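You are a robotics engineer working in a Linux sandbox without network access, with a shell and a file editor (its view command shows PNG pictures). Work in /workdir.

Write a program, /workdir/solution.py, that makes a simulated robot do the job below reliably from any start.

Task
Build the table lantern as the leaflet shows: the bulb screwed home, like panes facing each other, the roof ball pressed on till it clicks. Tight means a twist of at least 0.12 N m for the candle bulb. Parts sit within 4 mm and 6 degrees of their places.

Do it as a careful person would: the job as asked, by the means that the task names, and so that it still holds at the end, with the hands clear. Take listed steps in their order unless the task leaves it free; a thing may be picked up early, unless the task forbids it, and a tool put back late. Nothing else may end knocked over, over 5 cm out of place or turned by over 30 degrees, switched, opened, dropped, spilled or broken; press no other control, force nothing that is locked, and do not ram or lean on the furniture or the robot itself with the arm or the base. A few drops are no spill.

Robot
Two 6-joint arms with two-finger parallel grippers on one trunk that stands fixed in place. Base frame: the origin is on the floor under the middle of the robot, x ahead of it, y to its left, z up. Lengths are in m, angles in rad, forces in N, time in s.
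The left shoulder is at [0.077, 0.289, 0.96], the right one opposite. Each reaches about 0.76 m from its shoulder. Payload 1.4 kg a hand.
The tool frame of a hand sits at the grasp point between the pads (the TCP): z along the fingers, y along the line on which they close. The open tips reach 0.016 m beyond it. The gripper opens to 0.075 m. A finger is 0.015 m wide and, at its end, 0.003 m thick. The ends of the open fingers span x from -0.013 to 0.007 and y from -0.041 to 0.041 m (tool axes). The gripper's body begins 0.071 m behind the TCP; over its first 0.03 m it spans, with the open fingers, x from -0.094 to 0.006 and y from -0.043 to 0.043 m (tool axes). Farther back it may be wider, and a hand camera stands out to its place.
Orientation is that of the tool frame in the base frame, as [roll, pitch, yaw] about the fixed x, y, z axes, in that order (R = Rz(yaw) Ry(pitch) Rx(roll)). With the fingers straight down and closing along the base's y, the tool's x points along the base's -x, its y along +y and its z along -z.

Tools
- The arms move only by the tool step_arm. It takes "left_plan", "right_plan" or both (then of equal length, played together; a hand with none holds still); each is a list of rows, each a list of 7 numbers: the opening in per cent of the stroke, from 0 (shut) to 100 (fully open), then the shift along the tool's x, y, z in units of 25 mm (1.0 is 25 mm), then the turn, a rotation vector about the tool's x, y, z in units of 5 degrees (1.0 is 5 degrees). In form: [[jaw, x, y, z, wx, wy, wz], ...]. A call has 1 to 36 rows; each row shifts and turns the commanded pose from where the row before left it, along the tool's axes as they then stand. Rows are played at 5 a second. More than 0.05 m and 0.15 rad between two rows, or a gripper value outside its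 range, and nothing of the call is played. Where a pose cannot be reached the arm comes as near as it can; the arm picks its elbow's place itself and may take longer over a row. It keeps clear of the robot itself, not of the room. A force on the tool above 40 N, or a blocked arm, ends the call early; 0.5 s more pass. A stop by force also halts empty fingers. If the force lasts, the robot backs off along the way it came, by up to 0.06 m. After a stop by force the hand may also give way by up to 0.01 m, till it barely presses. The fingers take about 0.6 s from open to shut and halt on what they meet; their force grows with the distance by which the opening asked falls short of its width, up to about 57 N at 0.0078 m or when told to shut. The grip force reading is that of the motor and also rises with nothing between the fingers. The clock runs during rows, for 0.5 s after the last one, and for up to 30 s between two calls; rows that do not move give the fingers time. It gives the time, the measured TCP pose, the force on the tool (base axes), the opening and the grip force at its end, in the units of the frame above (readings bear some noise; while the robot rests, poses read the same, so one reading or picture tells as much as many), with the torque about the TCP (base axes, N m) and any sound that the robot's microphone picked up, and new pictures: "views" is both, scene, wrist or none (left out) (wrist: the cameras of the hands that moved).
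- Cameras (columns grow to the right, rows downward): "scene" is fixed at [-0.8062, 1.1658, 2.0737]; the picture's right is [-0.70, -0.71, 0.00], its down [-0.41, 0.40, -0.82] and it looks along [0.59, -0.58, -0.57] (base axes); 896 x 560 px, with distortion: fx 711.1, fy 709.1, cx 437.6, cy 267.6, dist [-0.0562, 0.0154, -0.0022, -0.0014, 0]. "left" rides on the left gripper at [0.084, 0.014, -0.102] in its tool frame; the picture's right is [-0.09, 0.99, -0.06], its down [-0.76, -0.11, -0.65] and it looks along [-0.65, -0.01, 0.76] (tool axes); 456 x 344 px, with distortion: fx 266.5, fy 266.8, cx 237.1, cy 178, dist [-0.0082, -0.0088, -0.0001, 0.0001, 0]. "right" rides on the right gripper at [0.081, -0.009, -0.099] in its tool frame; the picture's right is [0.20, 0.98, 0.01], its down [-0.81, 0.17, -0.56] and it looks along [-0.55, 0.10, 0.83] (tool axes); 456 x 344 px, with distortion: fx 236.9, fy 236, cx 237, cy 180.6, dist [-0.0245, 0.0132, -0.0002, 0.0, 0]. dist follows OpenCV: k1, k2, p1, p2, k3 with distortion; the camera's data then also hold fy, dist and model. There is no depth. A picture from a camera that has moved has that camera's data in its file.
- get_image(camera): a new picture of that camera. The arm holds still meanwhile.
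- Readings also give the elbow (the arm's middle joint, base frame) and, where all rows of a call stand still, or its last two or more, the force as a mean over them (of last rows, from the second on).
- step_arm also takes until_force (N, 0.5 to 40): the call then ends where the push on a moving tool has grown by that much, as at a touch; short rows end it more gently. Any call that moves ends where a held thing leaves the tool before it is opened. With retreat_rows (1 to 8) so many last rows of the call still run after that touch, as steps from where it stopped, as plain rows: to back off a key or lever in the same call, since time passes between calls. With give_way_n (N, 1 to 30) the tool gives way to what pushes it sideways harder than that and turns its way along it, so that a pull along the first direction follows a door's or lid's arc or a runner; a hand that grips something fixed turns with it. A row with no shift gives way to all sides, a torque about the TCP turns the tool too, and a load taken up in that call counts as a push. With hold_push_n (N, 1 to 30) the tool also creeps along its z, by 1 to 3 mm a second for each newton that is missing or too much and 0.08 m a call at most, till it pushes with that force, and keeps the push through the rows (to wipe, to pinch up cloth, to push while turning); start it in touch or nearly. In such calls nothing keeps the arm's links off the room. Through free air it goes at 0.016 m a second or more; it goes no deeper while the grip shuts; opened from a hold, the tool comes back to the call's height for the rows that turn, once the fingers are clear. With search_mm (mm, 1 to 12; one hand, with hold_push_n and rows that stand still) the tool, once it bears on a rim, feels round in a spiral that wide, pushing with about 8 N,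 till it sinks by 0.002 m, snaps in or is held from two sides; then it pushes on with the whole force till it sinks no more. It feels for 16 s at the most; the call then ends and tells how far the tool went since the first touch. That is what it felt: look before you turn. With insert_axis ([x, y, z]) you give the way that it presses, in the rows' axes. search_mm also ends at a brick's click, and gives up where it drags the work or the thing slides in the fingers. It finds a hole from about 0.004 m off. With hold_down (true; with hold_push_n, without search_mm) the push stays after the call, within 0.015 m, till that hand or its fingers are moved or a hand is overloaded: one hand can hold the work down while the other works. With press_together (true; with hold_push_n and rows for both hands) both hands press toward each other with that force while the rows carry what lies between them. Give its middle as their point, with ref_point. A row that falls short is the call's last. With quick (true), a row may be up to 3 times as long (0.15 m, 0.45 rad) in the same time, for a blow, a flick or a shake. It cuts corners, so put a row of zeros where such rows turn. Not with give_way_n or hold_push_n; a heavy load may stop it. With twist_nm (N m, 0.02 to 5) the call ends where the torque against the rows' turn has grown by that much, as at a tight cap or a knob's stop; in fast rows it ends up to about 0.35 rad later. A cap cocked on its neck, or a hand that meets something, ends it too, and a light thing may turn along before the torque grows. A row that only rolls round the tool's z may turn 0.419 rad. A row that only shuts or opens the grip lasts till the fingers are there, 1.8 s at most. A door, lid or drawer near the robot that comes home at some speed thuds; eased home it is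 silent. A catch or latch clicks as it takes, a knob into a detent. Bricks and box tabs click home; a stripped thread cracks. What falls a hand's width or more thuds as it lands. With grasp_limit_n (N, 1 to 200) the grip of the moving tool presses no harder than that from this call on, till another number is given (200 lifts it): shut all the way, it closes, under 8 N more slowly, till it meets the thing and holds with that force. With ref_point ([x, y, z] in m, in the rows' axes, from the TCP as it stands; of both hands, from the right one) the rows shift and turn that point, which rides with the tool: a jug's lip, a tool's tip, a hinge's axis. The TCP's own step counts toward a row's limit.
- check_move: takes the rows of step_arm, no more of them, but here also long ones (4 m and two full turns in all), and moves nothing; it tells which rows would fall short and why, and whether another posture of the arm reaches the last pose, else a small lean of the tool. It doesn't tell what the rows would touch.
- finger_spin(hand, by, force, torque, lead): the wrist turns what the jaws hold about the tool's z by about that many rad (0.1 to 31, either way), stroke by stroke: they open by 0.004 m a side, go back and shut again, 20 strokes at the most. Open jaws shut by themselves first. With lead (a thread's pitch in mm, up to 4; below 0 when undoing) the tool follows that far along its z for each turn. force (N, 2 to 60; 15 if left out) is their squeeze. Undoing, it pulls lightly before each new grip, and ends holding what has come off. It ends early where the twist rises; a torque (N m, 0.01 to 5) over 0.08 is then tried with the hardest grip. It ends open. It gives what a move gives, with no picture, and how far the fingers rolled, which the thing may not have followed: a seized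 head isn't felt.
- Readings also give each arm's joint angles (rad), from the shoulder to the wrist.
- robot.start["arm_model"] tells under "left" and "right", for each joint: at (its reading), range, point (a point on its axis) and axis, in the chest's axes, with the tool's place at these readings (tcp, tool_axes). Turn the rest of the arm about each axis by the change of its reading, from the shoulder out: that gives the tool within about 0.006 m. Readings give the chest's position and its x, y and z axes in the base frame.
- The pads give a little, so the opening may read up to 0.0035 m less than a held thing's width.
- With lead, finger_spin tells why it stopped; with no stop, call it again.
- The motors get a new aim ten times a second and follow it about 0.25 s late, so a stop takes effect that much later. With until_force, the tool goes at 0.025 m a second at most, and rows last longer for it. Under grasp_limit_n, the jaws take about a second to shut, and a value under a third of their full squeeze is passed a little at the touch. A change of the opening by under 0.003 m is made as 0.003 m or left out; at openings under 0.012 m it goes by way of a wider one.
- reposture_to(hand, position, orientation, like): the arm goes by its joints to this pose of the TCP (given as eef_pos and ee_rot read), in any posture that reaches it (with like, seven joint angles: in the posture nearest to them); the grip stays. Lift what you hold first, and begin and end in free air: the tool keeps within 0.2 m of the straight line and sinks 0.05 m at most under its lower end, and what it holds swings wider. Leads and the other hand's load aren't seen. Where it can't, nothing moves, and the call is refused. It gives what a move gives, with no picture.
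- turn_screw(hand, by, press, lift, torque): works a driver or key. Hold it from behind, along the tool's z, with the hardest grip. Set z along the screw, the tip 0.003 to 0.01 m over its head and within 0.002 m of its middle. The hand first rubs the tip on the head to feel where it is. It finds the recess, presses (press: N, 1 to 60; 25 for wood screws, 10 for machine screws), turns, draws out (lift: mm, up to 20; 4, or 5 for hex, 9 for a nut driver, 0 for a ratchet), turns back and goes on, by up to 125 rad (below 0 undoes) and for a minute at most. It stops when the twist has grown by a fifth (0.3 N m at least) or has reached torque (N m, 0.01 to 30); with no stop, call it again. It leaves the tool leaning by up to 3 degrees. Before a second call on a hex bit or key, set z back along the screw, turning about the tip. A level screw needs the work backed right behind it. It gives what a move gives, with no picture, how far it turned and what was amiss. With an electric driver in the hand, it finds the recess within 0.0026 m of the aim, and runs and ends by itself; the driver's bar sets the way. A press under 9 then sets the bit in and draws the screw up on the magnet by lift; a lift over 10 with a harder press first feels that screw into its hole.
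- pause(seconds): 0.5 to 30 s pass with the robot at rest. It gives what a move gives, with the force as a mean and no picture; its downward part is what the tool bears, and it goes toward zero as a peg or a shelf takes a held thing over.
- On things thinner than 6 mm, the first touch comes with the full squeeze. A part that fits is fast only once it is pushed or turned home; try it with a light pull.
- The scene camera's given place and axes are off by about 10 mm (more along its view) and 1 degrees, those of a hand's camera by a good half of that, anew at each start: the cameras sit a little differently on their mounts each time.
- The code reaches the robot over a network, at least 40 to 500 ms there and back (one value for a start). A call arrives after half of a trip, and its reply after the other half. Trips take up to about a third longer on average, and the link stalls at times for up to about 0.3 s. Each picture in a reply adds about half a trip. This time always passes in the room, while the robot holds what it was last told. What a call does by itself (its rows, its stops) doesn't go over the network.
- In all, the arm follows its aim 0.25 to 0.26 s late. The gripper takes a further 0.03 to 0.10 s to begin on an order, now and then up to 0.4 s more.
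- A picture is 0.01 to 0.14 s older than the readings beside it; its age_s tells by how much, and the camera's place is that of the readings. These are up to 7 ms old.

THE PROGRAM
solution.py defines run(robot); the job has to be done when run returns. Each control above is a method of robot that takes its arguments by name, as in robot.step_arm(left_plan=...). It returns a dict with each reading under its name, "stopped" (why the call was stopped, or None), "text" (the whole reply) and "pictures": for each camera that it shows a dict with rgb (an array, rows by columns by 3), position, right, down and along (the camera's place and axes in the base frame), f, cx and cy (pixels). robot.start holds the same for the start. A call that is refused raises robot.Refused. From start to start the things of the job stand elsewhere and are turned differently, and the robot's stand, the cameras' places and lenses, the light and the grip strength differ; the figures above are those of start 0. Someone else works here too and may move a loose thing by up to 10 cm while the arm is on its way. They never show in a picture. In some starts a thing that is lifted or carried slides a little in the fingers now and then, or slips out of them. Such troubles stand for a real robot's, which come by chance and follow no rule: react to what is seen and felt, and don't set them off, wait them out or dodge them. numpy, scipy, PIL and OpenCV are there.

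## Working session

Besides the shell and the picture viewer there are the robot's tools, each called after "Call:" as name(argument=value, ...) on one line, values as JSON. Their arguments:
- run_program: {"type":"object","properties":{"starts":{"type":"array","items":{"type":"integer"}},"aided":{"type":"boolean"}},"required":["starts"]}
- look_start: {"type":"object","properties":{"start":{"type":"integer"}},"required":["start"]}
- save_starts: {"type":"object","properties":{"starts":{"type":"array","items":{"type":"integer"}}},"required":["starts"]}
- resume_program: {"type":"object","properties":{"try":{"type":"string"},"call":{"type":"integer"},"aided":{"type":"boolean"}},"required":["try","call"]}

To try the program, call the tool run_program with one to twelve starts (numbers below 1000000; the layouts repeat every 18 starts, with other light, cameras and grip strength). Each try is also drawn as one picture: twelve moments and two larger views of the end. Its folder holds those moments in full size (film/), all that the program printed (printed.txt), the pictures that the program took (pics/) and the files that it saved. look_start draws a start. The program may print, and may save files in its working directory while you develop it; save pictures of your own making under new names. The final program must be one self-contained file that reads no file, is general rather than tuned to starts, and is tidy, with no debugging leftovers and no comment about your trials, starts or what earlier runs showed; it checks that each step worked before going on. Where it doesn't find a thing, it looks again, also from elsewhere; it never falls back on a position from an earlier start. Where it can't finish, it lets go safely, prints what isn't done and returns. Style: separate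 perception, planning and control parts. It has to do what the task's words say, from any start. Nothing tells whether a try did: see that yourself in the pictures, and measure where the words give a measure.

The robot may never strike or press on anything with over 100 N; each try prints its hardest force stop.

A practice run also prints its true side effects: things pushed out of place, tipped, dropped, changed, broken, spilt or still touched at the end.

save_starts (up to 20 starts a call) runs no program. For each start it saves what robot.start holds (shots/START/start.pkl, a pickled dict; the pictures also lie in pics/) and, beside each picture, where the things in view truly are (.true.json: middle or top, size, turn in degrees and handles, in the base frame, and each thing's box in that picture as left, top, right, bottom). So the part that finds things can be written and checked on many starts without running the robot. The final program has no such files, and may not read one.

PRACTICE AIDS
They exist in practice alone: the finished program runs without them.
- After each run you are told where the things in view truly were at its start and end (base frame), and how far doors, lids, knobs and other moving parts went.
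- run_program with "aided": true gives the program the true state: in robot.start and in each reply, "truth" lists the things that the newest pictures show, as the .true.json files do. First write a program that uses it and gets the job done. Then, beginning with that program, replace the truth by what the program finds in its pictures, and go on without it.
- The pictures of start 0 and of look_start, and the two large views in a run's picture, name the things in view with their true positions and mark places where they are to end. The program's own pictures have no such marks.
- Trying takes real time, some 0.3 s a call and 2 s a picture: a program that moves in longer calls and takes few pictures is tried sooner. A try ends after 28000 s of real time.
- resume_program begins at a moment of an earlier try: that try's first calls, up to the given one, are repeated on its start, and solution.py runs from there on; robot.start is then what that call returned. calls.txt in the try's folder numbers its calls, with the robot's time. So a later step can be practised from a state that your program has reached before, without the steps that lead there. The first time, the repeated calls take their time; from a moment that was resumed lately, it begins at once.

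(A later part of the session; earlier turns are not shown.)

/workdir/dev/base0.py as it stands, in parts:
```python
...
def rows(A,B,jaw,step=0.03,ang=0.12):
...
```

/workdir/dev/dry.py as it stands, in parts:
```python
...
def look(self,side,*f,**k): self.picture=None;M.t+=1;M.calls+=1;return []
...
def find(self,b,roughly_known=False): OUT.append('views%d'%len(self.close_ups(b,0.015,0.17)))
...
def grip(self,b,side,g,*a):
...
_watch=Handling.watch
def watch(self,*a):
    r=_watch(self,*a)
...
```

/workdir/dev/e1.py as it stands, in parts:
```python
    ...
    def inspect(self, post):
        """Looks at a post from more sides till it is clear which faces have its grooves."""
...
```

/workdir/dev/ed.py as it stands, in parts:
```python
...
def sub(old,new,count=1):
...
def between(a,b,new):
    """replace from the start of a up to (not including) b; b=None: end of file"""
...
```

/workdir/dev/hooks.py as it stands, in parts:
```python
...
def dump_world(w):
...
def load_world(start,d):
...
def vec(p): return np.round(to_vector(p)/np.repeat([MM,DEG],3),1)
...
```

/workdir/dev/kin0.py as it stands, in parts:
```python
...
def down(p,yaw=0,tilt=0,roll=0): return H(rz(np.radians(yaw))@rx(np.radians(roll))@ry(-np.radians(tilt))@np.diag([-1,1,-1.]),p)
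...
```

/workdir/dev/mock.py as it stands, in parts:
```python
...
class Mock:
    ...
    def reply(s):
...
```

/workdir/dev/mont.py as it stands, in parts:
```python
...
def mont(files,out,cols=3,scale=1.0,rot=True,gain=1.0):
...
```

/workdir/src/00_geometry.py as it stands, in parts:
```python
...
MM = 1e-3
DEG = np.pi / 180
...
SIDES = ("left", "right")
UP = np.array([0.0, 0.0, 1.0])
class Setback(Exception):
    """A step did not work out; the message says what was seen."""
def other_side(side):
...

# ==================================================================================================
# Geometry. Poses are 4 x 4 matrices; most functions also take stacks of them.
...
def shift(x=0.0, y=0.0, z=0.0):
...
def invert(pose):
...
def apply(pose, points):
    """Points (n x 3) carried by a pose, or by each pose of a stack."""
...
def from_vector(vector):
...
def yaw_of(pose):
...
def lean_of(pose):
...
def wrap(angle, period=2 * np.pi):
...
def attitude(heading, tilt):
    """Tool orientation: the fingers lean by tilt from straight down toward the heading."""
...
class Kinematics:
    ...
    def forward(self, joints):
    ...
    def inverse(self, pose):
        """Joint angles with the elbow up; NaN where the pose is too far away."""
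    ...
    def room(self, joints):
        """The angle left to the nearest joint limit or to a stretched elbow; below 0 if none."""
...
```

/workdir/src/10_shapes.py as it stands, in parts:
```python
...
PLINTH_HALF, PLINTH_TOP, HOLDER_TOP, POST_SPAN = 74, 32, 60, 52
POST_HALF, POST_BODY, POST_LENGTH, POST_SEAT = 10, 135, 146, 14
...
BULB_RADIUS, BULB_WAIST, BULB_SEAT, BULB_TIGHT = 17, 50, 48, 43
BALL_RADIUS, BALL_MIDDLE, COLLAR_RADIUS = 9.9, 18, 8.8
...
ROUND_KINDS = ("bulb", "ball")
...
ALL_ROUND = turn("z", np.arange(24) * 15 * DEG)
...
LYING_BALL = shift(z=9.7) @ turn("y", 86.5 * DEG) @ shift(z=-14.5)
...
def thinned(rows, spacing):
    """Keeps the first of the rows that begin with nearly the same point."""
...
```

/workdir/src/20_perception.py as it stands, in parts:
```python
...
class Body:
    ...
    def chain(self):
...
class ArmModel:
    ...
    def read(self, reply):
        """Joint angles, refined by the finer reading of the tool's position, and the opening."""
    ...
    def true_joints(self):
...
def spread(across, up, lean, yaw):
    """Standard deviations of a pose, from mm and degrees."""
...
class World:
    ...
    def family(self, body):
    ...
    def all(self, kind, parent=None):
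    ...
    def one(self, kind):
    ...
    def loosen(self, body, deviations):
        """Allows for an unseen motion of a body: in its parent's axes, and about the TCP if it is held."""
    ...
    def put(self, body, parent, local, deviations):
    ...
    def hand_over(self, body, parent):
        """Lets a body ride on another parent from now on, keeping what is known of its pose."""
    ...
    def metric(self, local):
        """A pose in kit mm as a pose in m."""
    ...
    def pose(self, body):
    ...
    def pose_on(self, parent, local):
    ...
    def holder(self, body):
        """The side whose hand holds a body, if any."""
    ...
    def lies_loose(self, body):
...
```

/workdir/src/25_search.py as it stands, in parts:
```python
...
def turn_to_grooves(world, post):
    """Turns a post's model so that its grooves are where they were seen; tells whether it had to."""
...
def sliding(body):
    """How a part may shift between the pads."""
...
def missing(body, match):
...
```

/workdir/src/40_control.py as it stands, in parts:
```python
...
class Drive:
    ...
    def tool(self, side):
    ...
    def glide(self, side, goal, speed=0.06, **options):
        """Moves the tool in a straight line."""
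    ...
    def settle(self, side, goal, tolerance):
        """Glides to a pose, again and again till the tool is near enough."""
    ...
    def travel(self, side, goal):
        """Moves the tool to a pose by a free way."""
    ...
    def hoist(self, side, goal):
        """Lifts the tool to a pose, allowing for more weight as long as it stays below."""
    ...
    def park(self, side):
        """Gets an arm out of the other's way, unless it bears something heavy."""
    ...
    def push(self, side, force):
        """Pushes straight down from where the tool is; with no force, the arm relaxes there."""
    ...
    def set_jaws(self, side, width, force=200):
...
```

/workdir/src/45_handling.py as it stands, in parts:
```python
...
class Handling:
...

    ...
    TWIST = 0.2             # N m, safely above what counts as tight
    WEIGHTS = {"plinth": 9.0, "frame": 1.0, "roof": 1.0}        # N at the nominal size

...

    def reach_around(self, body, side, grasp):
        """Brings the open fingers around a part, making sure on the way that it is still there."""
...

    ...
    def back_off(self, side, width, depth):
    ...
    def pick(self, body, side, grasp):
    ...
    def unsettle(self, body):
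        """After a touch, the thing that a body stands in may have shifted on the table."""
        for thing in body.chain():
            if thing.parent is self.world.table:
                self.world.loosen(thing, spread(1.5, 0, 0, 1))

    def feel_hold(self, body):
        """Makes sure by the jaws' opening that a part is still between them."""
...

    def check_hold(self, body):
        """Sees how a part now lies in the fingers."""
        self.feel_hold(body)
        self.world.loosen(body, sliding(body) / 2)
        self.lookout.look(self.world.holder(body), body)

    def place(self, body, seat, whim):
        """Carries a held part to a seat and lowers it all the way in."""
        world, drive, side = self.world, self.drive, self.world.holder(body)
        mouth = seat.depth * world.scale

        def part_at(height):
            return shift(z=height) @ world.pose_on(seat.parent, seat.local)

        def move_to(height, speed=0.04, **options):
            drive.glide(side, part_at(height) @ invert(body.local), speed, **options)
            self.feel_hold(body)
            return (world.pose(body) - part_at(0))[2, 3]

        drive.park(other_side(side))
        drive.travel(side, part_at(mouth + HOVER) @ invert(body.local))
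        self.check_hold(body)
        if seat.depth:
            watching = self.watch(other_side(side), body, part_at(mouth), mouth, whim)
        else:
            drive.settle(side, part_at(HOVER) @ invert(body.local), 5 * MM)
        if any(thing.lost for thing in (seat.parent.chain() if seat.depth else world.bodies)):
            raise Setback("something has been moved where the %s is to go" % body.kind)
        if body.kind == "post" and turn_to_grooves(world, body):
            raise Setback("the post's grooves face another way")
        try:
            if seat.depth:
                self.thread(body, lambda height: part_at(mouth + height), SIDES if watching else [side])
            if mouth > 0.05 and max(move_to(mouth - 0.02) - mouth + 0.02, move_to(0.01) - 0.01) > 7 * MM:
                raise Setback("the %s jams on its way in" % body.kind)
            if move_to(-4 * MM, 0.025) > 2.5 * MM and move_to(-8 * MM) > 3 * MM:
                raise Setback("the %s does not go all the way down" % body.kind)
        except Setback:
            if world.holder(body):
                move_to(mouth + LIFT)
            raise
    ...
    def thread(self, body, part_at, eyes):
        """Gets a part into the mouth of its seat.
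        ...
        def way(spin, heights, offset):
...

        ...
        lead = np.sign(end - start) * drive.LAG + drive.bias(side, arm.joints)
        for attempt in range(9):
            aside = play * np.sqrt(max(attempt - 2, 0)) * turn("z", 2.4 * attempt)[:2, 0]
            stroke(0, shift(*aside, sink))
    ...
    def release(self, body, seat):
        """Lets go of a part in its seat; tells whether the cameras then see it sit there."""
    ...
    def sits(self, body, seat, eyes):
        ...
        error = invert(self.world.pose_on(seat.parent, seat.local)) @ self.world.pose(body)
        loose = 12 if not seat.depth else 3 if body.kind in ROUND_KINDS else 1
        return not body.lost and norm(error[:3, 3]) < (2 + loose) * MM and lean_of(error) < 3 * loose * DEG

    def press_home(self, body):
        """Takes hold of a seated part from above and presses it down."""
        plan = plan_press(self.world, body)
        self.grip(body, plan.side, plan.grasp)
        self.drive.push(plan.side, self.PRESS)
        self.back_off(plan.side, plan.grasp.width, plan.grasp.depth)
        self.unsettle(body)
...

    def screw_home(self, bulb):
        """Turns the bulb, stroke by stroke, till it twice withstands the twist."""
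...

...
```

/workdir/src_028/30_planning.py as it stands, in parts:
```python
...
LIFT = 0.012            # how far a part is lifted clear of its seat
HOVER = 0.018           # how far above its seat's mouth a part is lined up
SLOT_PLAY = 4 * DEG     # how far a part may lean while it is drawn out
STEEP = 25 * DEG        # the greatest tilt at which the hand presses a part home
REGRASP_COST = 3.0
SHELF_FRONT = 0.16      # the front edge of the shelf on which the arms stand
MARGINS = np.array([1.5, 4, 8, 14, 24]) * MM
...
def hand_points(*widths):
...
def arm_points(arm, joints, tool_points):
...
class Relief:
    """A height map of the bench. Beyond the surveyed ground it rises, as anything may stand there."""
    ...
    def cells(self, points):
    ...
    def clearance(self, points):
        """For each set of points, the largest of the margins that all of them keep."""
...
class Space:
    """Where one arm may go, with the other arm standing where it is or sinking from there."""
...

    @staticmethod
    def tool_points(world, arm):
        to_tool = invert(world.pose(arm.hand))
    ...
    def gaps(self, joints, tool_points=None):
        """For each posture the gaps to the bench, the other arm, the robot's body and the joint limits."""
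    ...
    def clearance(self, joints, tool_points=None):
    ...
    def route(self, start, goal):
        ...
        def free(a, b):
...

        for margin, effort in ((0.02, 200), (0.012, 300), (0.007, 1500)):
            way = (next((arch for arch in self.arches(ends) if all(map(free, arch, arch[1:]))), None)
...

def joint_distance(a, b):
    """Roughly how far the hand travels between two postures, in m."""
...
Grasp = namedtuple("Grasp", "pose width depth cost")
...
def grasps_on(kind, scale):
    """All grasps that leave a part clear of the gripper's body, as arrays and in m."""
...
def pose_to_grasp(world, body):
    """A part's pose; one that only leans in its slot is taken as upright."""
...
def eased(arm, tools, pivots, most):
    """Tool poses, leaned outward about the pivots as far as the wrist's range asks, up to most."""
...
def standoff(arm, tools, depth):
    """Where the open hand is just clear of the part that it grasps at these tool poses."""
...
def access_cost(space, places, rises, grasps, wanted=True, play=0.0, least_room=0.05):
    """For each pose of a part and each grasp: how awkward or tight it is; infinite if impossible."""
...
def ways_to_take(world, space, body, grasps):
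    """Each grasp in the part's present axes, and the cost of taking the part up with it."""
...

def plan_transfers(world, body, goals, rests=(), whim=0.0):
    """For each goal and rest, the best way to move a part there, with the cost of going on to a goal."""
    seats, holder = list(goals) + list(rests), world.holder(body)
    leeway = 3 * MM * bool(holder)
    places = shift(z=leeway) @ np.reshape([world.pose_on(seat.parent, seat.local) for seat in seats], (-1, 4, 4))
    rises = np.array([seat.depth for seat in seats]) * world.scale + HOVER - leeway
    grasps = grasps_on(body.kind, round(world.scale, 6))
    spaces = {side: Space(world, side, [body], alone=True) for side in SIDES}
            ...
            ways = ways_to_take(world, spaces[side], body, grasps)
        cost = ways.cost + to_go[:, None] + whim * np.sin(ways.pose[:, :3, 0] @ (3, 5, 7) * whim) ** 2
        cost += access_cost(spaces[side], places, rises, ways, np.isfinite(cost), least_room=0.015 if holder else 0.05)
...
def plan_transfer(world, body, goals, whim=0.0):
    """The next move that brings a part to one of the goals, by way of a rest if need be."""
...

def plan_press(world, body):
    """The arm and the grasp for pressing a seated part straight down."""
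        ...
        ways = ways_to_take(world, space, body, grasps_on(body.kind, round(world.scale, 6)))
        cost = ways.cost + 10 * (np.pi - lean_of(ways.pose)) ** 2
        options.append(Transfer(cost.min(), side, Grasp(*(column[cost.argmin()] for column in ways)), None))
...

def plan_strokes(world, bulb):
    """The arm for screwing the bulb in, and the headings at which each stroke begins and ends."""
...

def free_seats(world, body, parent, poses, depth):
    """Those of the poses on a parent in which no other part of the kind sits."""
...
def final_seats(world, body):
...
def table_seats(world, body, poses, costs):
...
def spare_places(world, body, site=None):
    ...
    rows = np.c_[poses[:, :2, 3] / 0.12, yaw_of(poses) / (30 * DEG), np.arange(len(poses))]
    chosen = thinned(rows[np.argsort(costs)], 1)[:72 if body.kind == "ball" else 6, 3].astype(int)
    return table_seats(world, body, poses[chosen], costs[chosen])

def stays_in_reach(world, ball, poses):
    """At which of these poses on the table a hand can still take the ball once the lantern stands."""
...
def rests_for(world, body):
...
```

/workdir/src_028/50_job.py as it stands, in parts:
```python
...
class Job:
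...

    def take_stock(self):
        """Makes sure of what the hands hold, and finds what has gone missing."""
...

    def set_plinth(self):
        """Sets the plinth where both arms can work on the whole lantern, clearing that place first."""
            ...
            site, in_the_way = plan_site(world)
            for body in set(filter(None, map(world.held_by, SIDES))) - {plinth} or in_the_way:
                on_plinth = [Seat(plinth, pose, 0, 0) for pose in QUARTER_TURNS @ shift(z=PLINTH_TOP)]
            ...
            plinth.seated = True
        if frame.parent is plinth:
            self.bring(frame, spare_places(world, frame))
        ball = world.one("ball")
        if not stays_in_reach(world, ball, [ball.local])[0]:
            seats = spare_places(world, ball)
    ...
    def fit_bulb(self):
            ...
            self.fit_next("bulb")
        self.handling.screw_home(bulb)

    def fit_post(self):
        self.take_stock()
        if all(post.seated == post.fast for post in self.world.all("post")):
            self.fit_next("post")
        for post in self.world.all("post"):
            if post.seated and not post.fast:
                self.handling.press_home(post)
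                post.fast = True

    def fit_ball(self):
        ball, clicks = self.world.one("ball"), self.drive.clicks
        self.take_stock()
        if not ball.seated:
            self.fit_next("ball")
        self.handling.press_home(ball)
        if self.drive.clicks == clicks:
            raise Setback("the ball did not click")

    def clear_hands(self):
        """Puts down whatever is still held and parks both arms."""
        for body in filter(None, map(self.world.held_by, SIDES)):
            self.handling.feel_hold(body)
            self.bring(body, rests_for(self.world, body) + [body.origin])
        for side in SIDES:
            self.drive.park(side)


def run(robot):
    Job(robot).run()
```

```bash
cd /workdir/dev; cat > e2.py <<'E'
from ed import *
sub('''    leeway = 3 * MM * bool(holder)
    places = shift(z=leeway) @ np.reshape([world.pose_on(seat.parent, seat.local) for seat in seats], (-1, 4, 4))
    rises = np.array([seat.depth for seat in seats]) * world.scale + HOVER - leeway
''','''    mouths = np.array([seat.depth for seat in seats]) * world.scale
    leeway = harmless_drop(mouths) * bool(holder)
    places = shift(z=leeway) @ np.reshape([world.pose_on(seat.parent, seat.local) for seat in seats], (-1, 4, 4))
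    rises = mouths + HOVER - leeway
''')
sub('''def plan_transfers(''','''def harmless_drop(depth):
    """From how high above the bottom of a seat this deep a part may be let go."""
    return np.where(depth, np.clip(depth / 3, 3 * MM, 0.012), 0.012)


def plan_transfers(''')
between('def plan_strokes(','def free_seats','''def plan_strokes(world, bulb, whim):
    """The arm for screwing the bulb in, and the headings at which each stroke begins and ends."""
    best, waist = (np.inf, None, None), shift(*world.pose_on(bulb, shift(z=BULB_WAIST))[:3, 3])
    for side, arm in world.arms.items():
        out = waist[:3, 3] - arm.kinematics.base
        headings = np.arctan2(out[1], out[0]) + np.arange(110, -111, -10) * DEG
        grips, space = waist @ attitude(headings, 0), Space(world, side, [bulb], alone=True)
        around, above = (space.clearance(arm.kinematics.inverse(tools), hand_points(0.05))
                         for tools in (grips, standoff(arm, grips, BULB_GRIP_DEPTH)))
        for first, last in itertools.combinations(range(len(headings)), 2):
            span, gap = headings[first] - headings[last], min(*around[first:last + 1], above[first])
            cost = (2 / span + 6 * MM / max(gap, 1e-9) + norm(out[:2]) + 0.01 * abs(first + last - len(headings))
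                    + whim * np.sin(whim * (headings[first] + (side == "left"))) ** 2)
            if span < 2.5 and gap > 0 and cost < best[0]:
                best = cost, side, headings[[first, last]]
    if not best[1]:
        raise Setback("neither arm can turn the bulb")
    return best[1:]


''')
sub('''REGRASP_COST = 3.0
''','''BULB_GRIP_DEPTH = 0.04
REGRASP_COST = 3.0
''')
between('    def check_hold(','    def watch(','''    def check_hold(self, body):
        """Sees how a part now lies in the fingers."""
        self.feel_hold(body)
        self.world.loosen(body, sliding(body) / 2)
        self.lookout.look(self.world.holder(body), body)

    def place(self, body, seat, whim):
        """Carries a held part to a seat and lowers it all the way in."""
        world, drive, side = self.world, self.drive, self.world.holder(body)
        mouth, eyes = seat.depth * world.scale, [side]

        def part_at(height):
            return shift(z=height) @ world.pose_on(seat.parent, seat.local)

        def move_to(height, speed=0.04):
            drive.glide(side, part_at(height) @ invert(body.local), speed)
            self.feel_hold(body)

        def is_below(height):
            return (world.pose(body) - part_at(height))[2, 3] < 0

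        def sink_to(height, tolerance, speed):
            for beyond in (4 * MM, 9 * MM):
                if not is_below(height + tolerance):
                    move_to(height - beyond, speed)
            return is_below(height + tolerance)

        drive.park(other_side(side))
        drive.travel(side, part_at(mouth + HOVER) @ invert(body.local))
        self.check_hold(body)
        if not seat.depth:
            drive.settle(side, part_at(HOVER) @ invert(body.local), 6 * MM)
        elif self.watch(other_side(side), body, part_at(mouth), mouth, whim):
            eyes.append(other_side(side))
        matters = seat.parent.chain() if seat.depth else set(world.bodies) - set(world.family(body))
        if any(thing.lost for thing in matters):
            raise Setback("something has been moved where the %s is to go" % body.kind)
        try:
            self.check_grooves(body)
            if seat.depth:
                self.thread(body, lambda height: part_at(mouth + height), eyes)
            self.check_grooves(body)
            if mouth > 0.05 and not all(sink_to(height, 6 * MM, 0.04) for height in (mouth - 0.022, 0.018)):
                raise Setback("the %s jams on its way in" % body.kind)
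            if not sink_to(0, 1.5 * MM, 0.025) and not is_below(harmless_drop(mouth)):
                world.loosen(body, sliding(body) * 2)
                for eye in eyes:
                    self.lookout.look(eye, body)
                if not is_below(harmless_drop(mouth) + whim * MM):
                    raise Setback("the %s does not go all the way down" % body.kind)
        except Setback:
            if world.holder(body):
                drive.hoist(side, part_at(mouth + HOVER) @ invert(body.local))
                world.loosen(body, sliding(body))
            raise
        finally:
            self.unsettle(seat.parent)

    def check_grooves(self, body):
        if body.kind == "post" and turn_to_grooves(self.world, body):
            raise Setback("the post's grooves face another way")

''')
sub('''            if thing.parent is self.world.table:
                self.world.loosen''','''            if self.world.lies_loose(thing):
                self.world.loosen''')
sub('for attempt in range(9):','for attempt in range(7):')
sub('max(attempt - 2, 0)','max(attempt - 1, 0)')
sub('''loose = 12 if not seat.depth else 3 if body.kind in ROUND_KINDS else 1
        return not body.lost and norm(error[:3, 3]) < (2 + loose) * MM and lean_of(error) < 3 * loose * DEG''',
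'''gap, lean = self.PLAY.get(body.kind, (3.5, 3)) if seat.depth else (25, 30)
        return not body.lost and norm(error[:3, 3]) < gap * MM and lean_of(error) < lean * DEG''')
sub('''    WEIGHTS = {''','''    PLAY = {"bulb": (5, 9), "ball": (5, 9), "pane": (6, 5)}     # mm and degrees, in the seat
    WEIGHTS = {''')
between('    def screw_home(','# ======','''    def screw_home(self, bulb, whim):
        """Turns the bulb, stroke by stroke, till it twice withstands the twist."""
        world, drive, plinth = self.world, self.drive, bulb.parent
        side, (first, last) = plan_strokes(world, bulb, whim)
        width, stops = 2 * BULB_RADIUS * world.scale, 0

        def grip_at(heading):
            waist = world.pose_on(plinth, shift(z=BULB_TIGHT + BULB_WAIST + 1))[:3, 3]
            return shift(*waist) @ attitude(heading, 0)

        def stroke(start, end):
            """Tells how firmly the bulb resisted: 1 if it stopped the hand, 2 if the plinth turned along."""
            drive.settle(side, grip_at(start), 2.5 * MM)
            gripped, yaw = drive.set_jaws(side, 0, 13) > 0.8 * width, yaw_of(world.pose(plinth))
            drive.glide(side, grip_at(end), twist_nm=self.TWIST)
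            stopped = "torque" in (drive.reply["stopped"] or "")
            drive.set_jaws(side, width + 0.014)
            drive.glide(side, grip_at(first))
            self.unsettle(bulb)
            self.lookout.look(side, plinth)
            return gripped * (2 if wrap(yaw - yaw_of(world.pose(plinth))) > 5 * DEG else stopped)

        grasp = Grasp(invert(pose_to_grasp(world, bulb)) @ grip_at(first), width, BULB_GRIP_DEPTH, 0)
        self.reach_around(bulb, side, grasp)
        for _ in range(int(24 / (first - last))):
            resistance = stroke(first, last)
            stops = stops + resistance if resistance else 0
            if stops >= 2:
                break
        self.back_off(side, width, grasp.depth)
        world.put(bulb, plinth, shift(z=BULB_TIGHT + 1), spread(0.5, 3, 1, 0))
        bulb.lost = bool(self.lookout.look(side, bulb))
        if stops < 2:
            raise Setback("the bulb turns without getting tight")
        if bulb.local[2, 3] > BULB_TIGHT + 3.5:
            drive.glide(side, grip_at(first))
            drive.glide(side, grip_at(last))
            stroke(last, first)
            self.back_off(side, width, grasp.depth)
            raise Setback("the bulb stuck before it was home and has been turned back")


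''')
# ---- job
between('    def take_stock(','    def set_plinth','''    def held(self):
        return [body for body in self.world.bodies if body.in_kit and self.world.holder(body)]

    def take_stock(self):
        """Makes sure of what the hands hold, and finds what has gone missing."""
        world, frame = self.world, self.world.one("frame")
        for body in self.held():
            self.handling.feel_hold(body)
        for body in sorted(world.bodies, key=lambda body: sum(link.depth > 0 for link in body.chain())):
            if body.lost and world.table in body.chain():
                self.lookout.find(body)
            if body.kind == "post" and not body.seated:
                turn_to_grooves(world, body)
        if frame.parent is world.table and frame.local[2, 3] > PLINTH_TOP * world.scale / 2:
            world.hand_over(frame, world.one("plinth"))

    def put_away(self, body):
        self.bring(body, rests_for(self.world, body) + [body.origin._replace(cost=2)])

    def bring(self, body, goals, press=False):
        """Moves a part to one of the goal seats, putting it down on the way where it needs a new grasp."""
        for other in set(self.held()) - {body}:
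            self.put_away(other)
        for _ in range(8):
            if body.kind == "ball" and body.parent is self.world.table:
                self.lookout.find(body, roughly_known=True)
            plan = plan_transfer(self.world, body, goals, self.attempt / 2)
            if not self.world.holder(body):
                self.handling.pick(body, plan.side, plan.grasp)
                continue
            arrived = any(plan.seat is goal for goal in goals)
            self.handling.place(body, plan.seat, self.attempt)
            pressed = press and arrived and lean_of(self.drive.tool(plan.side)) > np.pi - STEEP
            if pressed:
                self.drive.push(plan.side, self.handling.PRESS)
            if self.handling.release(body, plan.seat) and arrived:
                body.fast = pressed
                return plan.seat
            if arrived or body.lost:
                break
        raise Setback("the %s does not sit where it should" % body.kind)

''')
sub('''set(filter(None, map(world.held_by, SIDES))) - {plinth} or in_the_way''','''set(self.held()) - {plinth} or in_the_way''')
sub('''        if frame.parent is plinth:
''','''        if frame.parent is not world.table:
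''')
sub('''        if not stays_in_reach(world, ball, [ball.local])[0]:''','''        if world.holder(ball) or not stays_in_reach(world, ball, [ball.local])[0]:''')
sub('screw_home(bulb)\n','screw_home(bulb, self.attempt)\n')
between('    def fit_post(','def run(robot)','''    def fit_post(self):
        posts = self.world.all("post")
        self.take_stock()
        if all(post.seated == post.fast for post in posts):
            for post in posts:
                if not post.seated:
                    self.lookout.inspect(post)
            self.fit_next("post")
        for post in posts:
            if post.seated and not post.fast:
                self.handling.press_home(post, self.attempt)
                post.fast = post.local[2, 3] < POST_SEAT + 2
                if not post.fast:
                    raise Setback("the post still stands proud")

    def fit_ball(self):
        ball = self.world.one("ball")
        self.take_stock()
        if not ball.seated:
            self.drive.clicked = False
            self.fit_next("ball")
        if not self.drive.clicked:
            self.handling.press_home(ball, self.attempt)
        if not self.drive.clicked:
            raise Setback("the ball did not click")

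    def clear_hands(self):
        """Puts down whatever is still held and parks both arms."""
        for body in self.held():
            self.handling.feel_hold(body)
            if self.attempt < self.ATTEMPTS - 3:
                self.put_away(body)
            else:
                self.handling.abandon(body)
        for side in SIDES:
            self.drive.park(side)


''')
sub('''    def press_home(self, body):
        """Takes hold of a seated part from above and presses it down."""
        plan = plan_press(self.world, body)
        self.grip(body, plan.side, plan.grasp)
        self.drive.push(plan.side, self.PRESS)
''','''    def abandon(self, body):
        """Lowers a part where it was taken from, till it rests there, and lets go."""
        world, drive, side = self.world, self.drive, self.world.holder(body)
        home = world.pose_on(body.origin.parent, body.origin.local) @ invert(body.local)
        above = shift(z=body.origin.depth * world.scale + LIFT) @ home
        drive.travel(side, eased(world.arms[side], above, above @ body.local, 2 * SLOT_PLAY))
        drive.glide(side, home, 0.025)
        self.release(body, body.origin)

    def press_home(self, body, whim):
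        """Takes hold of a seated part from above and presses it down."""
        plan = plan_press(self.world, body, whim)
        self.grip(body, plan.side, plan.grasp)
        self.drive.push(plan.side, self.PRESS + 2 * min(whim, 3))
''')
sub('def plan_press(world, body):','def plan_press(world, body, whim):')
sub('''cost = ways.cost + 10 * (np.pi - lean_of(ways.pose)) ** 2''','''cost = ways.cost + 10 * (np.pi - lean_of(ways.pose)) ** 2 + variety(ways.pose, whim / 2)''')
sub('''whim * np.sin(ways.pose[:, :3, 0] @ (3, 5, 7) * whim) ** 2''','''variety(ways.pose, whim)''')
sub('''def harmless_drop(''','''def variety(poses, whim):
    """An arbitrary cost of up to whim for each pose, so that a new attempt differs from the last."""
    return whim * np.sin(poses[:, :3, 0] @ (3, 5, 7) * whim) ** 2


def harmless_drop(''')
E
python e2.py; cat dry.py | head -60
```

```text
"""offline dry run of the whole job on saved worlds: python dry.py [j4=deg] layouts..."""
from sv import *
import traceback
class Mock:
    class Refused(Exception): pass
    def __init__(s,w,start):
        s.start=start;s.k={h:w.arms[h].kinematics for h in SIDES};s.q={h:w.arms[h].joints.copy() for h in SIDES}
        s.T={h:s.k[h].forward(s.q[h]) for h in SIDES};s.w={h:0.004 for h in SIDES};s.t=0;s.expect=0.032;s.tw=0;s.calls=0
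    def step_arm(s,**k):
        s.calls+=1
        for h in SIDES:
            for row in k.get(h+'_plan',[]):
                v=np.array(row[1:])*np.repeat([.025,5*DEG],3);assert norm(v[:3])<=.05 and norm(v[3:])<=.15,row
                s.T[h]=s.T[h]@from_vector(v);s.w[h]=row[0]*.00075 or s.expect;s.t+=.2
                a=s.k[h].inverse(s.T[h]);s.q[h]=np.clip(s.q[h],a-Drive.LAG,a+Drive.LAG)
        s.t+=1;s.tw+='twist_nm' in k
        r=dict(stopped='torque' if 'twist_nm' in k and s.tw>5 else None,text='click',t=s.t)
        if r['stopped']: s.T={h:s.k[h].forward(s.q[h]) if h+'_plan' in k else s.T[h] for h in SIDES}
        for h in SIDES: r.update({h+'_joint angles':np.insert(s.q[h],2,0),h+'_eef_pos':s.k[h].forward(s.q[h])[:3,3],h+'_gripper_width':s.w[h],h+'_ft_force':[0,0,30],h+'_wrist_torque':[0,0,0]})
        return r
OUT=[]
def tl(T): return round((np.pi-lean_of(T))/DEG)
def look(self,side,*f,**k): self.picture=None;M.t+=1;M.calls+=1;return []
Lookout.look=look;Drive.hoist=lambda s,side,g:s.glide(side,g,0.04);Lookout.survey=lambda s:None;Drive.bias=lambda s,side,j,push=0:s.drift[side]
def locate(*a): return True
def find(self,b,roughly_known=False): OUT.append('views%d'%len(self.close_ups(b,0.015,0.17)))
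Lookout.find=find
_grip=Handling.grip
def grip(self,b,side,g,*a):
    M.expect=g.width-MM;OUT.append('%s%s%d'%(b.kind[:2],side[0].upper(),tl(self.world.pose(b)@g.pose)));return _grip(self,b,side,g,*a)
Handling.grip=grip
def sits(self,b,seat,eyes):
    self.world.put(b,seat.parent,seat.local,np.zeros(6));OUT[-1]+='>'+seat.parent.kind[:2];return True
Handling.sits=sits
_watch=Handling.watch
def watch(self,*a):
    r=_watch(self,*a)
    OUT[-1]+='(%d)'%(100*norm(self.lookout.eye(a[0])-a[2][:3,3])) if r else '(BLIND)';return r
Handling.watch=watch
_route=Space.route
def route(self,a,b):
    try: return _route(self,a,b)
    except Setback: print('  gaps',self.gaps(np.array([a,b]))*1e3,vec(self.arm.kinematics.forward(b)) if np.isfinite(b).all() else None,b);raise
Space.route=route
Job.ATTEMPTS=3
if os.environ.get('V'):
    _pv=plan_view
    def plan_view(w,side,pts,*a):
        T=_pv(w,side,pts,*a);e=(T@w.arms[side].camera.local)[:3,3]-pts.mean(0);o=w.pose(w.arms[other_side(side)].camera)[:3,3]-pts.mean(0)
        print(side,vec(T)[:3],tl(T),'dist %.2f elev %.0f az %.0f other az %.0f'%(norm(e),np.arcsin(unit(e)[2])/DEG,np.arctan2(e[1],e[0])/DEG,np.arctan2(o[1],o[0])/DEG),pts.mean(0),Space(w,side).gaps(w.arms[side].kinematics.inverse(T)[None])*1e3);return T
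    import lib;lib.plan_view=plan_view
j4=None
for a in sys.argv[1:]:
    if '=' in a: j4=float(a[3:]);continue
    s=int(a);w=world_of(s);st=pickle.load(open(f'/workdir/dev/worlds/s{s}.pkl','rb'));t0=time.time()
    for b in w.bodies:
        b.depth=19 if b.parent and 'rack' in b.parent.kind else 0
    if j4 is not None:
        for arm in w.arms.values(): arm.errors[0][3]=j4*DEG
    w.note_ground(w.one('ball'));M=Mock(w,st);job=Job(M);job.world.__dict__.update(w.__dict__);job.drive.aims={h:w.arms[h].joints for h in SIDES}Traceback (most recent call last):
  File "/workdir/dev/e2.py", line 115, in <module>
    between('    def screw_home(','# ======','''    def screw_home(self, bulb, whim):
    ~~~~~~~^^^^^^^^^^^^^^^^^^^^^^^^^^^^^^^^^^^^^^^^^^^^^^^^^^^^^^^^^^^^^^^^^^^^^^^^^^
            """Turns the bulb, stroke by stroke, till it twice withstands the twist."""
            ^^^^^^^^^^^^^^^^^^^^^^^^^^^^^^^^^^^^^^^^^^^^^^^^^^^^^^^^^^^^^^^^^^^^^^^^^^^
    ...<39 lines>...
    
    
    ''')
    ^^^^
  File "/workdir/dev/ed.py", line 11, in between
    s=open(hits[0]).read();assert s.count(a)==1,a;i=s.index(a);j=s.index(b,i+len(a)) if b else len(s);open(hits[0],'w').write(s[:i]+new+s[j:])
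                                                                 ~~~~~~~^^^^^^^^^^^^
ValueError: substring not found
```

```bash
cd /workdir/dev; python - <<'E'
s=open('e2.py').read()
s='from ed import *\n'+s[s.index("between('    def screw_home('"):].replace("'# ======'","None").replace('''turned back")


\'\'\')''','''turned back")
\'\'\')''').replace('< POST_SEAT + 2\n','< POST_SEAT + 2 + self.attempt / 2\n')
exec(s)
E
sed -i "s/text='click'/text='heard: snap' if s.expect>0.018 and s.expect<0.023 and len(k.get('left_plan',k.get('right_plan')))>10 and k.get('left_plan',k.get('right_plan'))[0][0]==0 and not any(map(job.world.held_by,SIDES)) else ''/" dry.py
sed -i "s/^Job.ATTEMPTS=3/Job.ATTEMPTS=4\ndef inspect(self,p):\n    n=M.calls;_inspect(self,p);OUT.append('i%d'%(M.calls-n)) if M.calls>n else 0;p.grooves=np.array([0,0,9.,9])\n_inspect=Lookout.inspect;Lookout.inspect=inspect/" dry.py
(timeout 560 python dry.py 3 12 11 > o1.txt 2>&1 & timeout 560 python dry.py j4=-4.5 12 11 > o2.txt 2>&1; wait); cat o1.txt o2.txt | cut -c1-600
```

```text
pressing the roof ball on: the ball did not click
pressing the roof ball on: the ball did not click
pressing the roof ball on: the ball did not click
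pressing the roof ball on: the ball did not click
Not done: pressing the roof ball on
3 34s sim 1378 calls 460 frR25>pl plR30>ta frR35>ta buL0(32)>pl i13 poL14(36)>pl poL14(32)>pl poL22(32)>pl poL15(32)>pl paR30(29)>pl paR30(26)>pl paR30(32)>pl paR38(29)>pl frR15(29)>pl roR25(26)>pl views3 baL11(23)>ro baR4 baR10 baR1 baR4
  gaps [[ 4.   30.   17.23 30.  ]
 [14.   30.   30.   30.  ]] [393.5 -57.7 972.3  19.  144.2  -6. ] [0.75 0.31 1.53 0.95 2.07 0.92]
the roof: there is no free way for the right arm
  gaps [[ 4.   30.   17.23 30.  ]
 [14.   30.   30.   30.  ]] [393.5 -57.7 972.3  19.  144.2  -6. ] [0.75 0.31 1.53 0.95 2.07 0.92]
the roof: there is no free way for the right arm
  gaps [[ 4.   30.   17.23 30.  ]
 [14.   30.   30.   30.  ]] [393.5 -57.7 972.3  19.  144.2  -6. ] [0.75 0.31 1.53 0.95 2.07 0.92]
the roof: there is no free way for the right arm
  gaps [[ 4.   30.   17.23 30.  ]
 [14.   30.   30.   30.  ]] [393.5 -57.7 972.3  19.  144.2  -6. ] [0.75 0.31 1.53 0.95 2.07 0.92]
the roof: there is no free way for the right arm
Not done: the roof, pressing the roof ball on
12 74s sim 1392 calls 444 frR25>pl plR0>ta frR30>ta buL20(26)>pl i16 i11 i12 poR45(29)>pl poR0 poR45(32)>pl poR7 poL45(29)>pl poR7 poL45(29)>pl poR7 paR15(32)>pl paR30(26)>pl paR15(29)>pl paR30(29)>pl frR25(32)>pl roR35>ta
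pressing the roof ball on: neither arm can bring the ball to its place
pressing the roof ball on: neither arm can bring the ball to its place
pressing the roof ball on: neither arm can bring the ball to its place
pressing the roof ball on: neither arm can bring the ball to its place
Not done: pressing the roof ball on
11 44s sim 1262 calls 411 frR25>pl plR20>ta frR30>ta buL10(32)>pl i14 poL22(29)>pl poL22(29)>pl poL22(26)>pl poL37(26)>pl poR7 paR22(29)>pl paR30(29)>pl paR30(26)>pl paR22(26)>pl frR15(32)>pl roR20(26)>pl views3 views3 views3 views3
  gaps [[ 4.   30.   17.23 30.  ]
 [14.   30.   30.   30.  ]] [393.5 -57.7 972.3  19.  144.2  -6. ] [0.75 0.31 1.53 0.95 2.07 0.92]
the roof: there is no free way for the right arm
  gaps [[ 4.   30.   17.23 30.  ]
 [14.   30.   30.   30.  ]] [393.5 -57.7 972.3  19.  144.2  -6. ] [0.75 0.31 1.53 0.95 2.07 0.92]
the roof: there is no free way for the right arm
  gaps [[ 4.   30.   17.23 30.  ]
 [14.   30.   30.   30.  ]] [393.5 -57.7 972.3  19.  144.2  -6. ] [0.75 0.31 1.53 0.95 2.07 0.92]
the roof: there is no free way for the right arm
  gaps [[ 4.   30.   17.23 30.  ]
 [14.   30.   30.   30.  ]] [393.5 -57.7 972.3  19.  144.2  -6. ] [0.75 0.31 1.53 0.95 2.07 0.92]
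the roof: there is no free way for the right arm
Not done: the roof, pressing the roof ball on
12 75s sim 1422 calls 448 frR25>pl plR0>ta frR30>ta buL20(23)>pl i16 i11 i12 poR45(29)>pl poR0 poR45(32)>pl poR7 poL45(29)>pl poR7 poL45(29)>pl poL0 paR22(32)>pl paR37(32)>pl paR15(23)>pl paR30(26)>pl frR25(32)>pl roR35>ta
pressing the roof ball on: neither arm can bring the ball to its place
pressing the roof ball on: neither arm can bring the ball to its place
pressing the roof ball on: neither arm can bring the ball to its place
pressing the roof ball on: neither arm can bring the ball to its place
Not done: pressing the roof ball on
11 43s sim 1254 calls 410 frR25>pl plR20>ta frR30>ta buR10(36)>pl i14 poL22(26)>pl poL22(29)>pl poL22(29)>pl poL37(26)>pl poR7 paR22(29)>pl paR37(29)>pl paR22(26)>pl paR30(26)>pl frR15(32)>pl roR25(26)>pl views3 views3 views3 views3
```

```bash
cd /workdir/dev; python - <<'E'
s=open('dry.py').read()
import re
s=re.sub(r"text='heard: snap' if .* else ''","text='heard: snap' if job.world.one('ball').seated and any(r[0]==0 for h in SIDES for r in k.get(h+'_plan',[])) else ''",s)
s=s.replace("    except Setback: print('  gaps'","    except Setback: pickle.dump((dump_world(job.world),self.arm.side,a,b),open('fail_route.pkl','wb'));print('  gaps'")
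s=s.replace("Job.ATTEMPTS=4","Job.ATTEMPTS=4\n_pt=plan_transfer\ndef plan_transfer(w,b,*a):\n    try: return _pt(w,b,*a)\n    except Setback: pickle.dump(dump_world(w),open('fail_plan.pkl','wb'));raise\nimport lib;lib.plan_transfer=plan_transfer")
open('dry.py','w').write(s)
E
cat sv.py | head -20; (python dry.py 12 >/dev/null & python dry.py 11 > /dev/null; wait); cat > t14.py <<'E'
from sv import *
d,side,a,b=pickle.load(open('fail_route.pkl','rb'));w=load_world(pickle.load(open('worlds/s12.pkl','rb')),d)
S=Space(w,side);K=S.arm.kinematics;T=K.forward(a);print(a,b,K.low,K.high,vec(T))
for z in np.arange(0,0.22,0.02):
    R=shift(z=z)@T;q=K.inverse(R);E=eased(S.arm,R,R,36*DEG);print('%.2f'%z,q,S.gaps(q[None])*1e3,S.gaps(K.inverse(E)[None])*1e3)
ims=[]
for w in (w,load_world(pickle.load(open('worlds/s11.pkl','rb')),pickle.load(open('fail_plan.pkl','rb')))):
    r=Relief(w);im=cv2.applyColorMap(np.uint8(np.clip((r.heights-r.table)/0.22,0,1)**.5*255),cv2.COLORMAP_JET)
    for arm in w.arms.values():
        for c in r.cells(arm_points(arm,arm.true_joints(),Space.tool_points(w,arm)))[::3]: im[c[0],c[1]]=255
    ims.append(im[100:520,200:700][::-1,::-1,::-1].copy())
print(vec(w.pose(w.one('ball'))),vec(w.pose(w.one('plinth'))),w.arms['left'].errors[0]/DEG,w.arms['right'].errors[0]/DEG)
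mont(ims,'/workdir/dev/a.png',2,1.2,rot=False)
E
python t14.py
```

```text
from show import *
def survey_rec(s): return records('%s_start%d'%('025' if s<12 else '026',s))
def survey_pics(s):
    R=survey_rec(s);w=World(R[0][1])
    P=pics_of(w,[R[0][1]])+[Picture(sd,r['pictures'][sd],d['readings']) for c,r,d in R[1:] for sd in SIDES if sd in r['pictures']]
    T={}
    for r in R:
        for t in r[1].get('truth') or []:
            if 'centre' in t: T[(t['name'],*np.round(t['centre'][:2],2))]=t
    return R[0][1],w,P,list(T.values())
if __name__=='__main__':
    st,w,P,T=survey_pics(int(sys.argv[1]));mont([p.rgb for p in P],'/workdir/dev/a.png',4,0.9)
def world_of(s):
    f=f'/workdir/dev/worlds/s{s}.pkl'
    if not os.path.exists(f): pickle.dump(slim(survey_rec(s)[0][1]),open(f,'wb'))
    w=load_world(pickle.load(open(f,'rb')),pickle.load(open(f'/workdir/dev/worlds/w{s}.pkl','rb')))
    w.take_readings({h:(np.array([-0.35,0,1.6,1.25,1.57,0]),0.02) for h in SIDES});return w
[ 0.64  0.14  2.47  0.45  0.97 -1.42] [0.75 0.31 1.53 0.95 2.07 0.92] [-2.58 -1.54  0.03 -1.54  0.03 -2.06] [3.02 2.06 3.05 1.54 3.11 2.06] [ 222.6 -105.9  806.8 -135.6   78.9   42.8]
0.00 [ 0.64  0.14  2.47  0.45  0.97 -1.42] [[ 4.   30.   17.22 30.  ]] [[ 4.   30.   17.22 30.  ]]
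0.02 [ 0.64  0.07  2.43  0.55  0.97 -1.42] [[ 4.   30.    5.55 30.  ]] [[ 4.   30.    5.55 30.  ]]
0.04 [ 0.64  0.02  2.39  0.65  0.97 -1.42] [[ 14.    30.   -10.24  30.  ]] [[ 14.    30.   -10.24  30.  ]]
0.06 [ 0.64 -0.03  2.35  0.74  0.97 -1.42] [[ 14.    30.   -10.54  30.  ]] [[ 14.    30.   -10.54  30.  ]]
0.08 [ 0.64 -0.07  2.29  0.83  0.97 -1.42] [[ 14.    30.   -10.54  30.  ]] [[ 14.    30.   -10.54  30.  ]]
0.10 [ 0.64 -0.1   2.24  0.92  0.97 -1.42] [[ 14.    30.   -10.54  30.  ]] [[ 14.    30.   -10.54  30.  ]]
0.12 [ 0.64 -0.12  2.17  1.01  0.97 -1.42] [[14.   30.    8.74 30.  ]] [[14.   30.    8.74 30.  ]]
0.14 [ 0.64 -0.14  2.11  1.09  0.97 -1.42] [[14.   30.   22.31 30.  ]] [[14.   30.   22.31 30.  ]]
0.16 [ 0.64 -0.15  2.03  1.17  0.97 -1.42] [[14. 30. 30. 30.]] [[14. 30. 30. 30.]]
0.18 [ 0.64 -0.15  1.96  1.25  0.97 -1.42] [[24. 30. 30. 30.]] [[24. 30. 30. 30.]]
0.20 [ 0.64 -0.15  1.88  1.33  0.97 -1.42] [[24. 30. 30. 30.]] [[24. 30. 30. 30.]]
[ 401.5  146.9  766.   122.6    0.4 -131.2] [401.9 -87.6 758.5   0.1   0.4  75. ] [-1.07 -1.   -0.51  1.54 -0.42  2.22] [ 0.5  -1.04 -1.03 -0.86 -2.41  0.29]
```

View /workdir/dev/a.png

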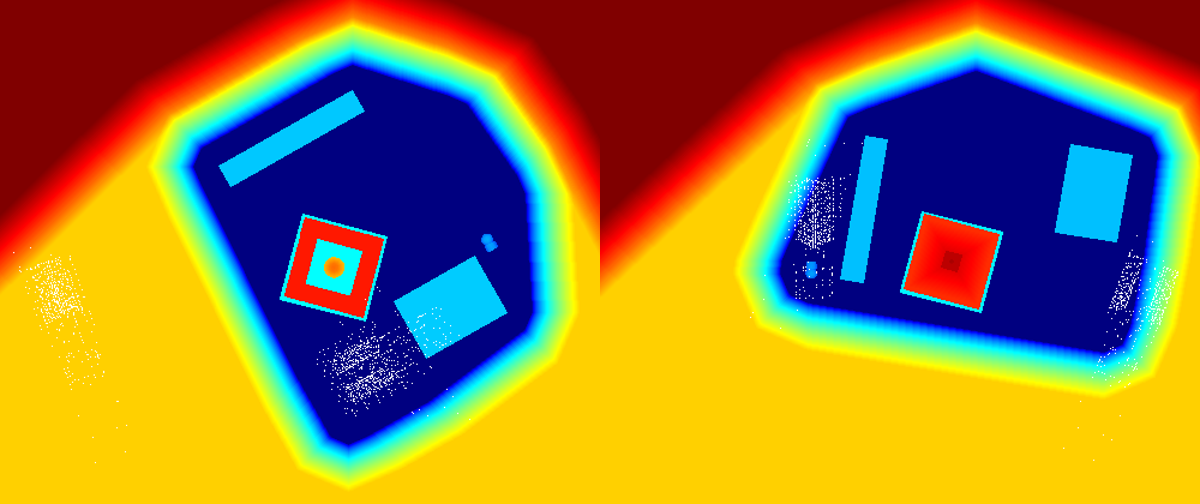

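```bash
cd /workdir/dev; cat > t15.py <<'E'
from sv import *
w=load_world(pickle.load(open('worlds/s11.pkl','rb')),pickle.load(open('fail_plan.pkl','rb')))
b=w.one('ball');G=grasps_on('ball',round(w.scale,6));goals=final_seats(w,b);rests=rests_for(w,b);print(len(G.pose),len(rests),w.scale,vec(w.pose_on(*goals[0][:2])))
for side in SIDES:
    S=Space(w,side,[b],alone=True);ways=ways_to_take(w,S,b,G)
    P=np.array([w.pose_on(*s[:2]) for s in goals+rests]);A=access_cost(S,P,np.full(len(P),.027),G,least_room=.07)
    t=np.round((np.pi-lean_of(G.pose))/DEG)
    print(side,'take',np.unique(t[np.isfinite(ways.cost)]),'\n goal',np.unique(t[np.isfinite(A[:24]).any(0)]),'\n rests',np.unique(t[np.isfinite(A[24:]).any(0)]))
E
python t15.py
```

```text
576 72 0.0009387225362057146 [403.2 -86.9 953.7   0.1   0.4  75. ]
left take [ 85.  90.  95. 100.] 
 goal [25. 30. 35. 40. 45. 50. 55. 60. 65. 70. 75. 80. 85. 90. 95.] 
 rests []
right take [] 
 goal [10. 15. 20. 25. 30. 35. 40. 45. 50. 55. 60. 65. 70. 75. 80. 85.] 
 rests [ 45.  50.  55.  60.  65.  70.  75.  80.  85.  90.  95. 100. 105. 110. 115. 120. 125. 130.]
```

```bash
cd /workdir/dev; cat > e3.py <<'E'
from ed import *
between('''    @staticmethod
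    def explore(''','def joint_distance','''    def explore(self, start, goal, free, effort):
        """Grows a random tree from either end till they meet, by long strides and by nudges of the tool."""
        random, kinematics = np.random.default_rng(0), self.arm.kinematics
        trees = [[[start]], [[goal]]]
        for count in range(effort):
            tree, other = trees[count % 2], trees[1 - count % 2]
            if count % 4 < 2:
                width = min(0.12 + count / 300, 0.9)
                aim = (start + (goal - start) * random.random()
                       + width * (random.normal(size=6) - (0, 1, 0.3, 0, 0, 0)))
                branch = min(tree, key=lambda way: joint_distance(way[-1], aim))
                stride = min(1, random.uniform(0.03, 0.25) / joint_distance(branch[-1], aim))
                step = branch[-1] + (aim - branch[-1]) * stride
            else:
                branch = tree[int(len(tree) * random.random() ** 0.5)]
                tool = kinematics.forward(branch[-1]) @ from_vector(random.normal(size=6) * spread(0, 0, 4, 8))
                step = kinematics.inverse(shift(*random.normal((0, 0, 0.03), (0.02, 0.02, 0.04))) @ tool)
            if self.arm.room(step) > 0 and free(branch[-1], step):
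                tree.append(branch + [step])
                rest = min(other, key=lambda way: joint_distance(way[-1], step))
                if free(step, rest[-1]):
                    return (tree[-1] + rest[::-1])[::-1 if count % 2 else 1]
        return None


''')
sub('((0.02, 200), (0.012, 300), (0.007, 1500))','((0.02, 300), (0.012, 500), (0.007, 2500))')
between('''    chosen = thinned(rows[np.argsort(costs)], 1)''','def stays_in_reach','''    chosen = thinned(rows[np.argsort(costs)], 1)[:132 if body.kind == "ball" else 6, 3].astype(int)
    seats = table_seats(world, body, poses[chosen], costs[chosen])
    home = body.origin if world.holder(body) else body
    if body.kind == "ball" and home.parent is world.table and site is None:
        x, y, _ = apply(home.local, [UP * BALL_MIDDLE * world.scale])[0]
        seats += table_seats(world, body, shift(x, y) @ ALL_ROUND[::2] @ world.metric(LYING_BALL), [0.6] * 12)
    return seats


''')
E
python e3.py; (timeout 560 python dry.py 12 11 9 10 17 0 1 2 3 > o1.txt 2>&1 & timeout 560 python dry.py j4=-4.5 12 11 13 14 15 16 4 5 6 > o2.txt 2>&1; wait); cat o1.txt o2.txt | sed 's/([0-9]*)//g; s/>pl//g'| cut -c1-300
```

```text
The lantern is built.
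12 53s sim 1549 calls 496 frR25 plR0>ta frR30>ta buL20 i16 i11 i12 poR45 poR0 poR45 poR7 poL45 poR7 poL45 poR7 paR15 paR30 paR15 paR30 frR25 roR35 views3 baR12>ro baR5
The lantern is built.
11 38s sim 1348 calls 451 frR25 plR20>ta frR30>ta buL10 i14 poL22 poL22 poL22 poL37 poR7 paR22 paR30 paR30 paR22 frR15 roR20 views3 baL4>ta views3 baL3>ro baR5
The lantern is built.
9 33s sim 1415 calls 456 frL35 plR30>ta frR30>ta buL1 i10 i14 poL22 poL22 poL37 poL0 poL45 poL0 paL23 paR37 paR30 paR45 frR25 roR30 views3 baR2>ro baL5
The lantern is built.
10 44s sim 1424 calls 465 frR30 plL30>ta frR35>ta buL1 i13 poL15 poL22 poL30 poL0 poL37 poL0 paR30 paR37 paR22 paR37 frR30 roR30 views3 baR1>ta views3 baR27>ro baL5
The lantern is built.
17 27s sim 1303 calls 436 frL25 plL30>ta frL35>ta buL0 i12 poL15 poL22 poL30 poL0 poL37(BLIND) poL7 paL23 paL30 paR45 paR45 frR35 roL20 views3 baR4>ro baL0
The lantern is built.
0 37s sim 1316 calls 434 frL25 plL1>ta frR35>ta buL10 poL7 poL7 poL7 poL7 paR23 paR30 paR23 paR23 frL25 roR20 views3 baR18>ta views3 baR17>ro baL5
The lantern is built.
1 31s sim 1252 calls 414 frR25 plR1>ta frR15>ta buL1 poL14 poL7 poL7 poR15 paR23 paR30 paR30 paR30 frR29 roR15 views3 baL17>ro baR1
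The lantern is built.
2 29s sim 1269 calls 416 frR25 plR20>ta frR30>ta buL10 poL15 poL15 poR22 poL22 paR22 paR22 paR30 paR22 frR10 roR20 views3 baL3>ro baR5
The lantern is built.
3 31s sim 1303 calls 425 frR25 plR30>ta frR35>ta buL0 i13 poL14 poL14 poL22 poL15 paR30 paR30 paR30 paR38 frR15 roR25 views3 baL11>ro baR4
The lantern is built.
12 54s sim 1573 calls 498 frR25 plR0>ta frR30>ta buL20 i16 i11 i12 poR45 poR0 poR45 poR7 poL45 poR7 poL45 poL0 paR22 paR37 paR15 paR30 frR25 roR35 views3 baR12>ro baR5
The lantern is built.
11 37s sim 1339 calls 450 frR25 plR20>ta frR30>ta buR10 i14 poL22 poL22 poL22 poL37 poR7 paR22 paR37 paR22 paR30 frR15 roR25 views3 baL4>ta views3 baL3>ro baR15
The lantern is built.
13 39s sim 1399 calls 451 frR25 plR10>ta frR35>ta buL10 i14 poL15 poL15 poR15 poL15 paR30 paR38 paR30 paR30 frR25 roR20 views3 baR3>ta views3 baR22>ro baR5
The lantern is built.
14 37s sim 1361 calls 442 frR25 plL9>ta frR29>ta buL10 poL14 poL7 poL7 poL23 paR23 paR30 paR23 paR30 frL25 roR20 views3 baR23>ta views3 baR22>ro baR1
The lantern is built.
15 28s sim 1242 calls 410 frR30 plR20>ta frR35>ta buL0 poL15 poL15 poL22 poL15 paR30 paR38 paR30 paR30 frL30 roR20 views3 baR31>ro baR10
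The lantern is built.
16 28s sim 1269 calls 419 frR25 plR0>ta frR35>ta buL0 poL15 poL15 poL15 poR15 paR23 paR23 paR23 paR23 frR25 roR15 views3 baL27>ro baR10
The lantern is built.
4 27s sim 1269 calls 416 frR30 plL19>ta frR35>ta buL0 poL14 poL7 poL7 poL15 paR30 paR30 paR30 paR30 frR29 roR25 views3 baR26>ro baL4
The lantern is built.
5 45s sim 1448 calls 464 frR30 plR0>ta frR35>ta buL11 i14 i14 poL15 poR15 poL15 poL15 paR23 paR30 paR23 paR23 frR30 roR10 views3 baR18>ta views3 baR22>ro baR10
The lantern is built.
6 39s sim 1375 calls 456 frL30 plL20>ta frL30>ta buL10 poL7 poL7 poL7 poL15 paR30 paL60>pa paR38 paR30 paR30 frL30 roR25 views3 baR30>ta views3 baR17>ro baL0
```

```bash
cd /workdir
python dev/build.py dev
```

```text
2579 lines
```

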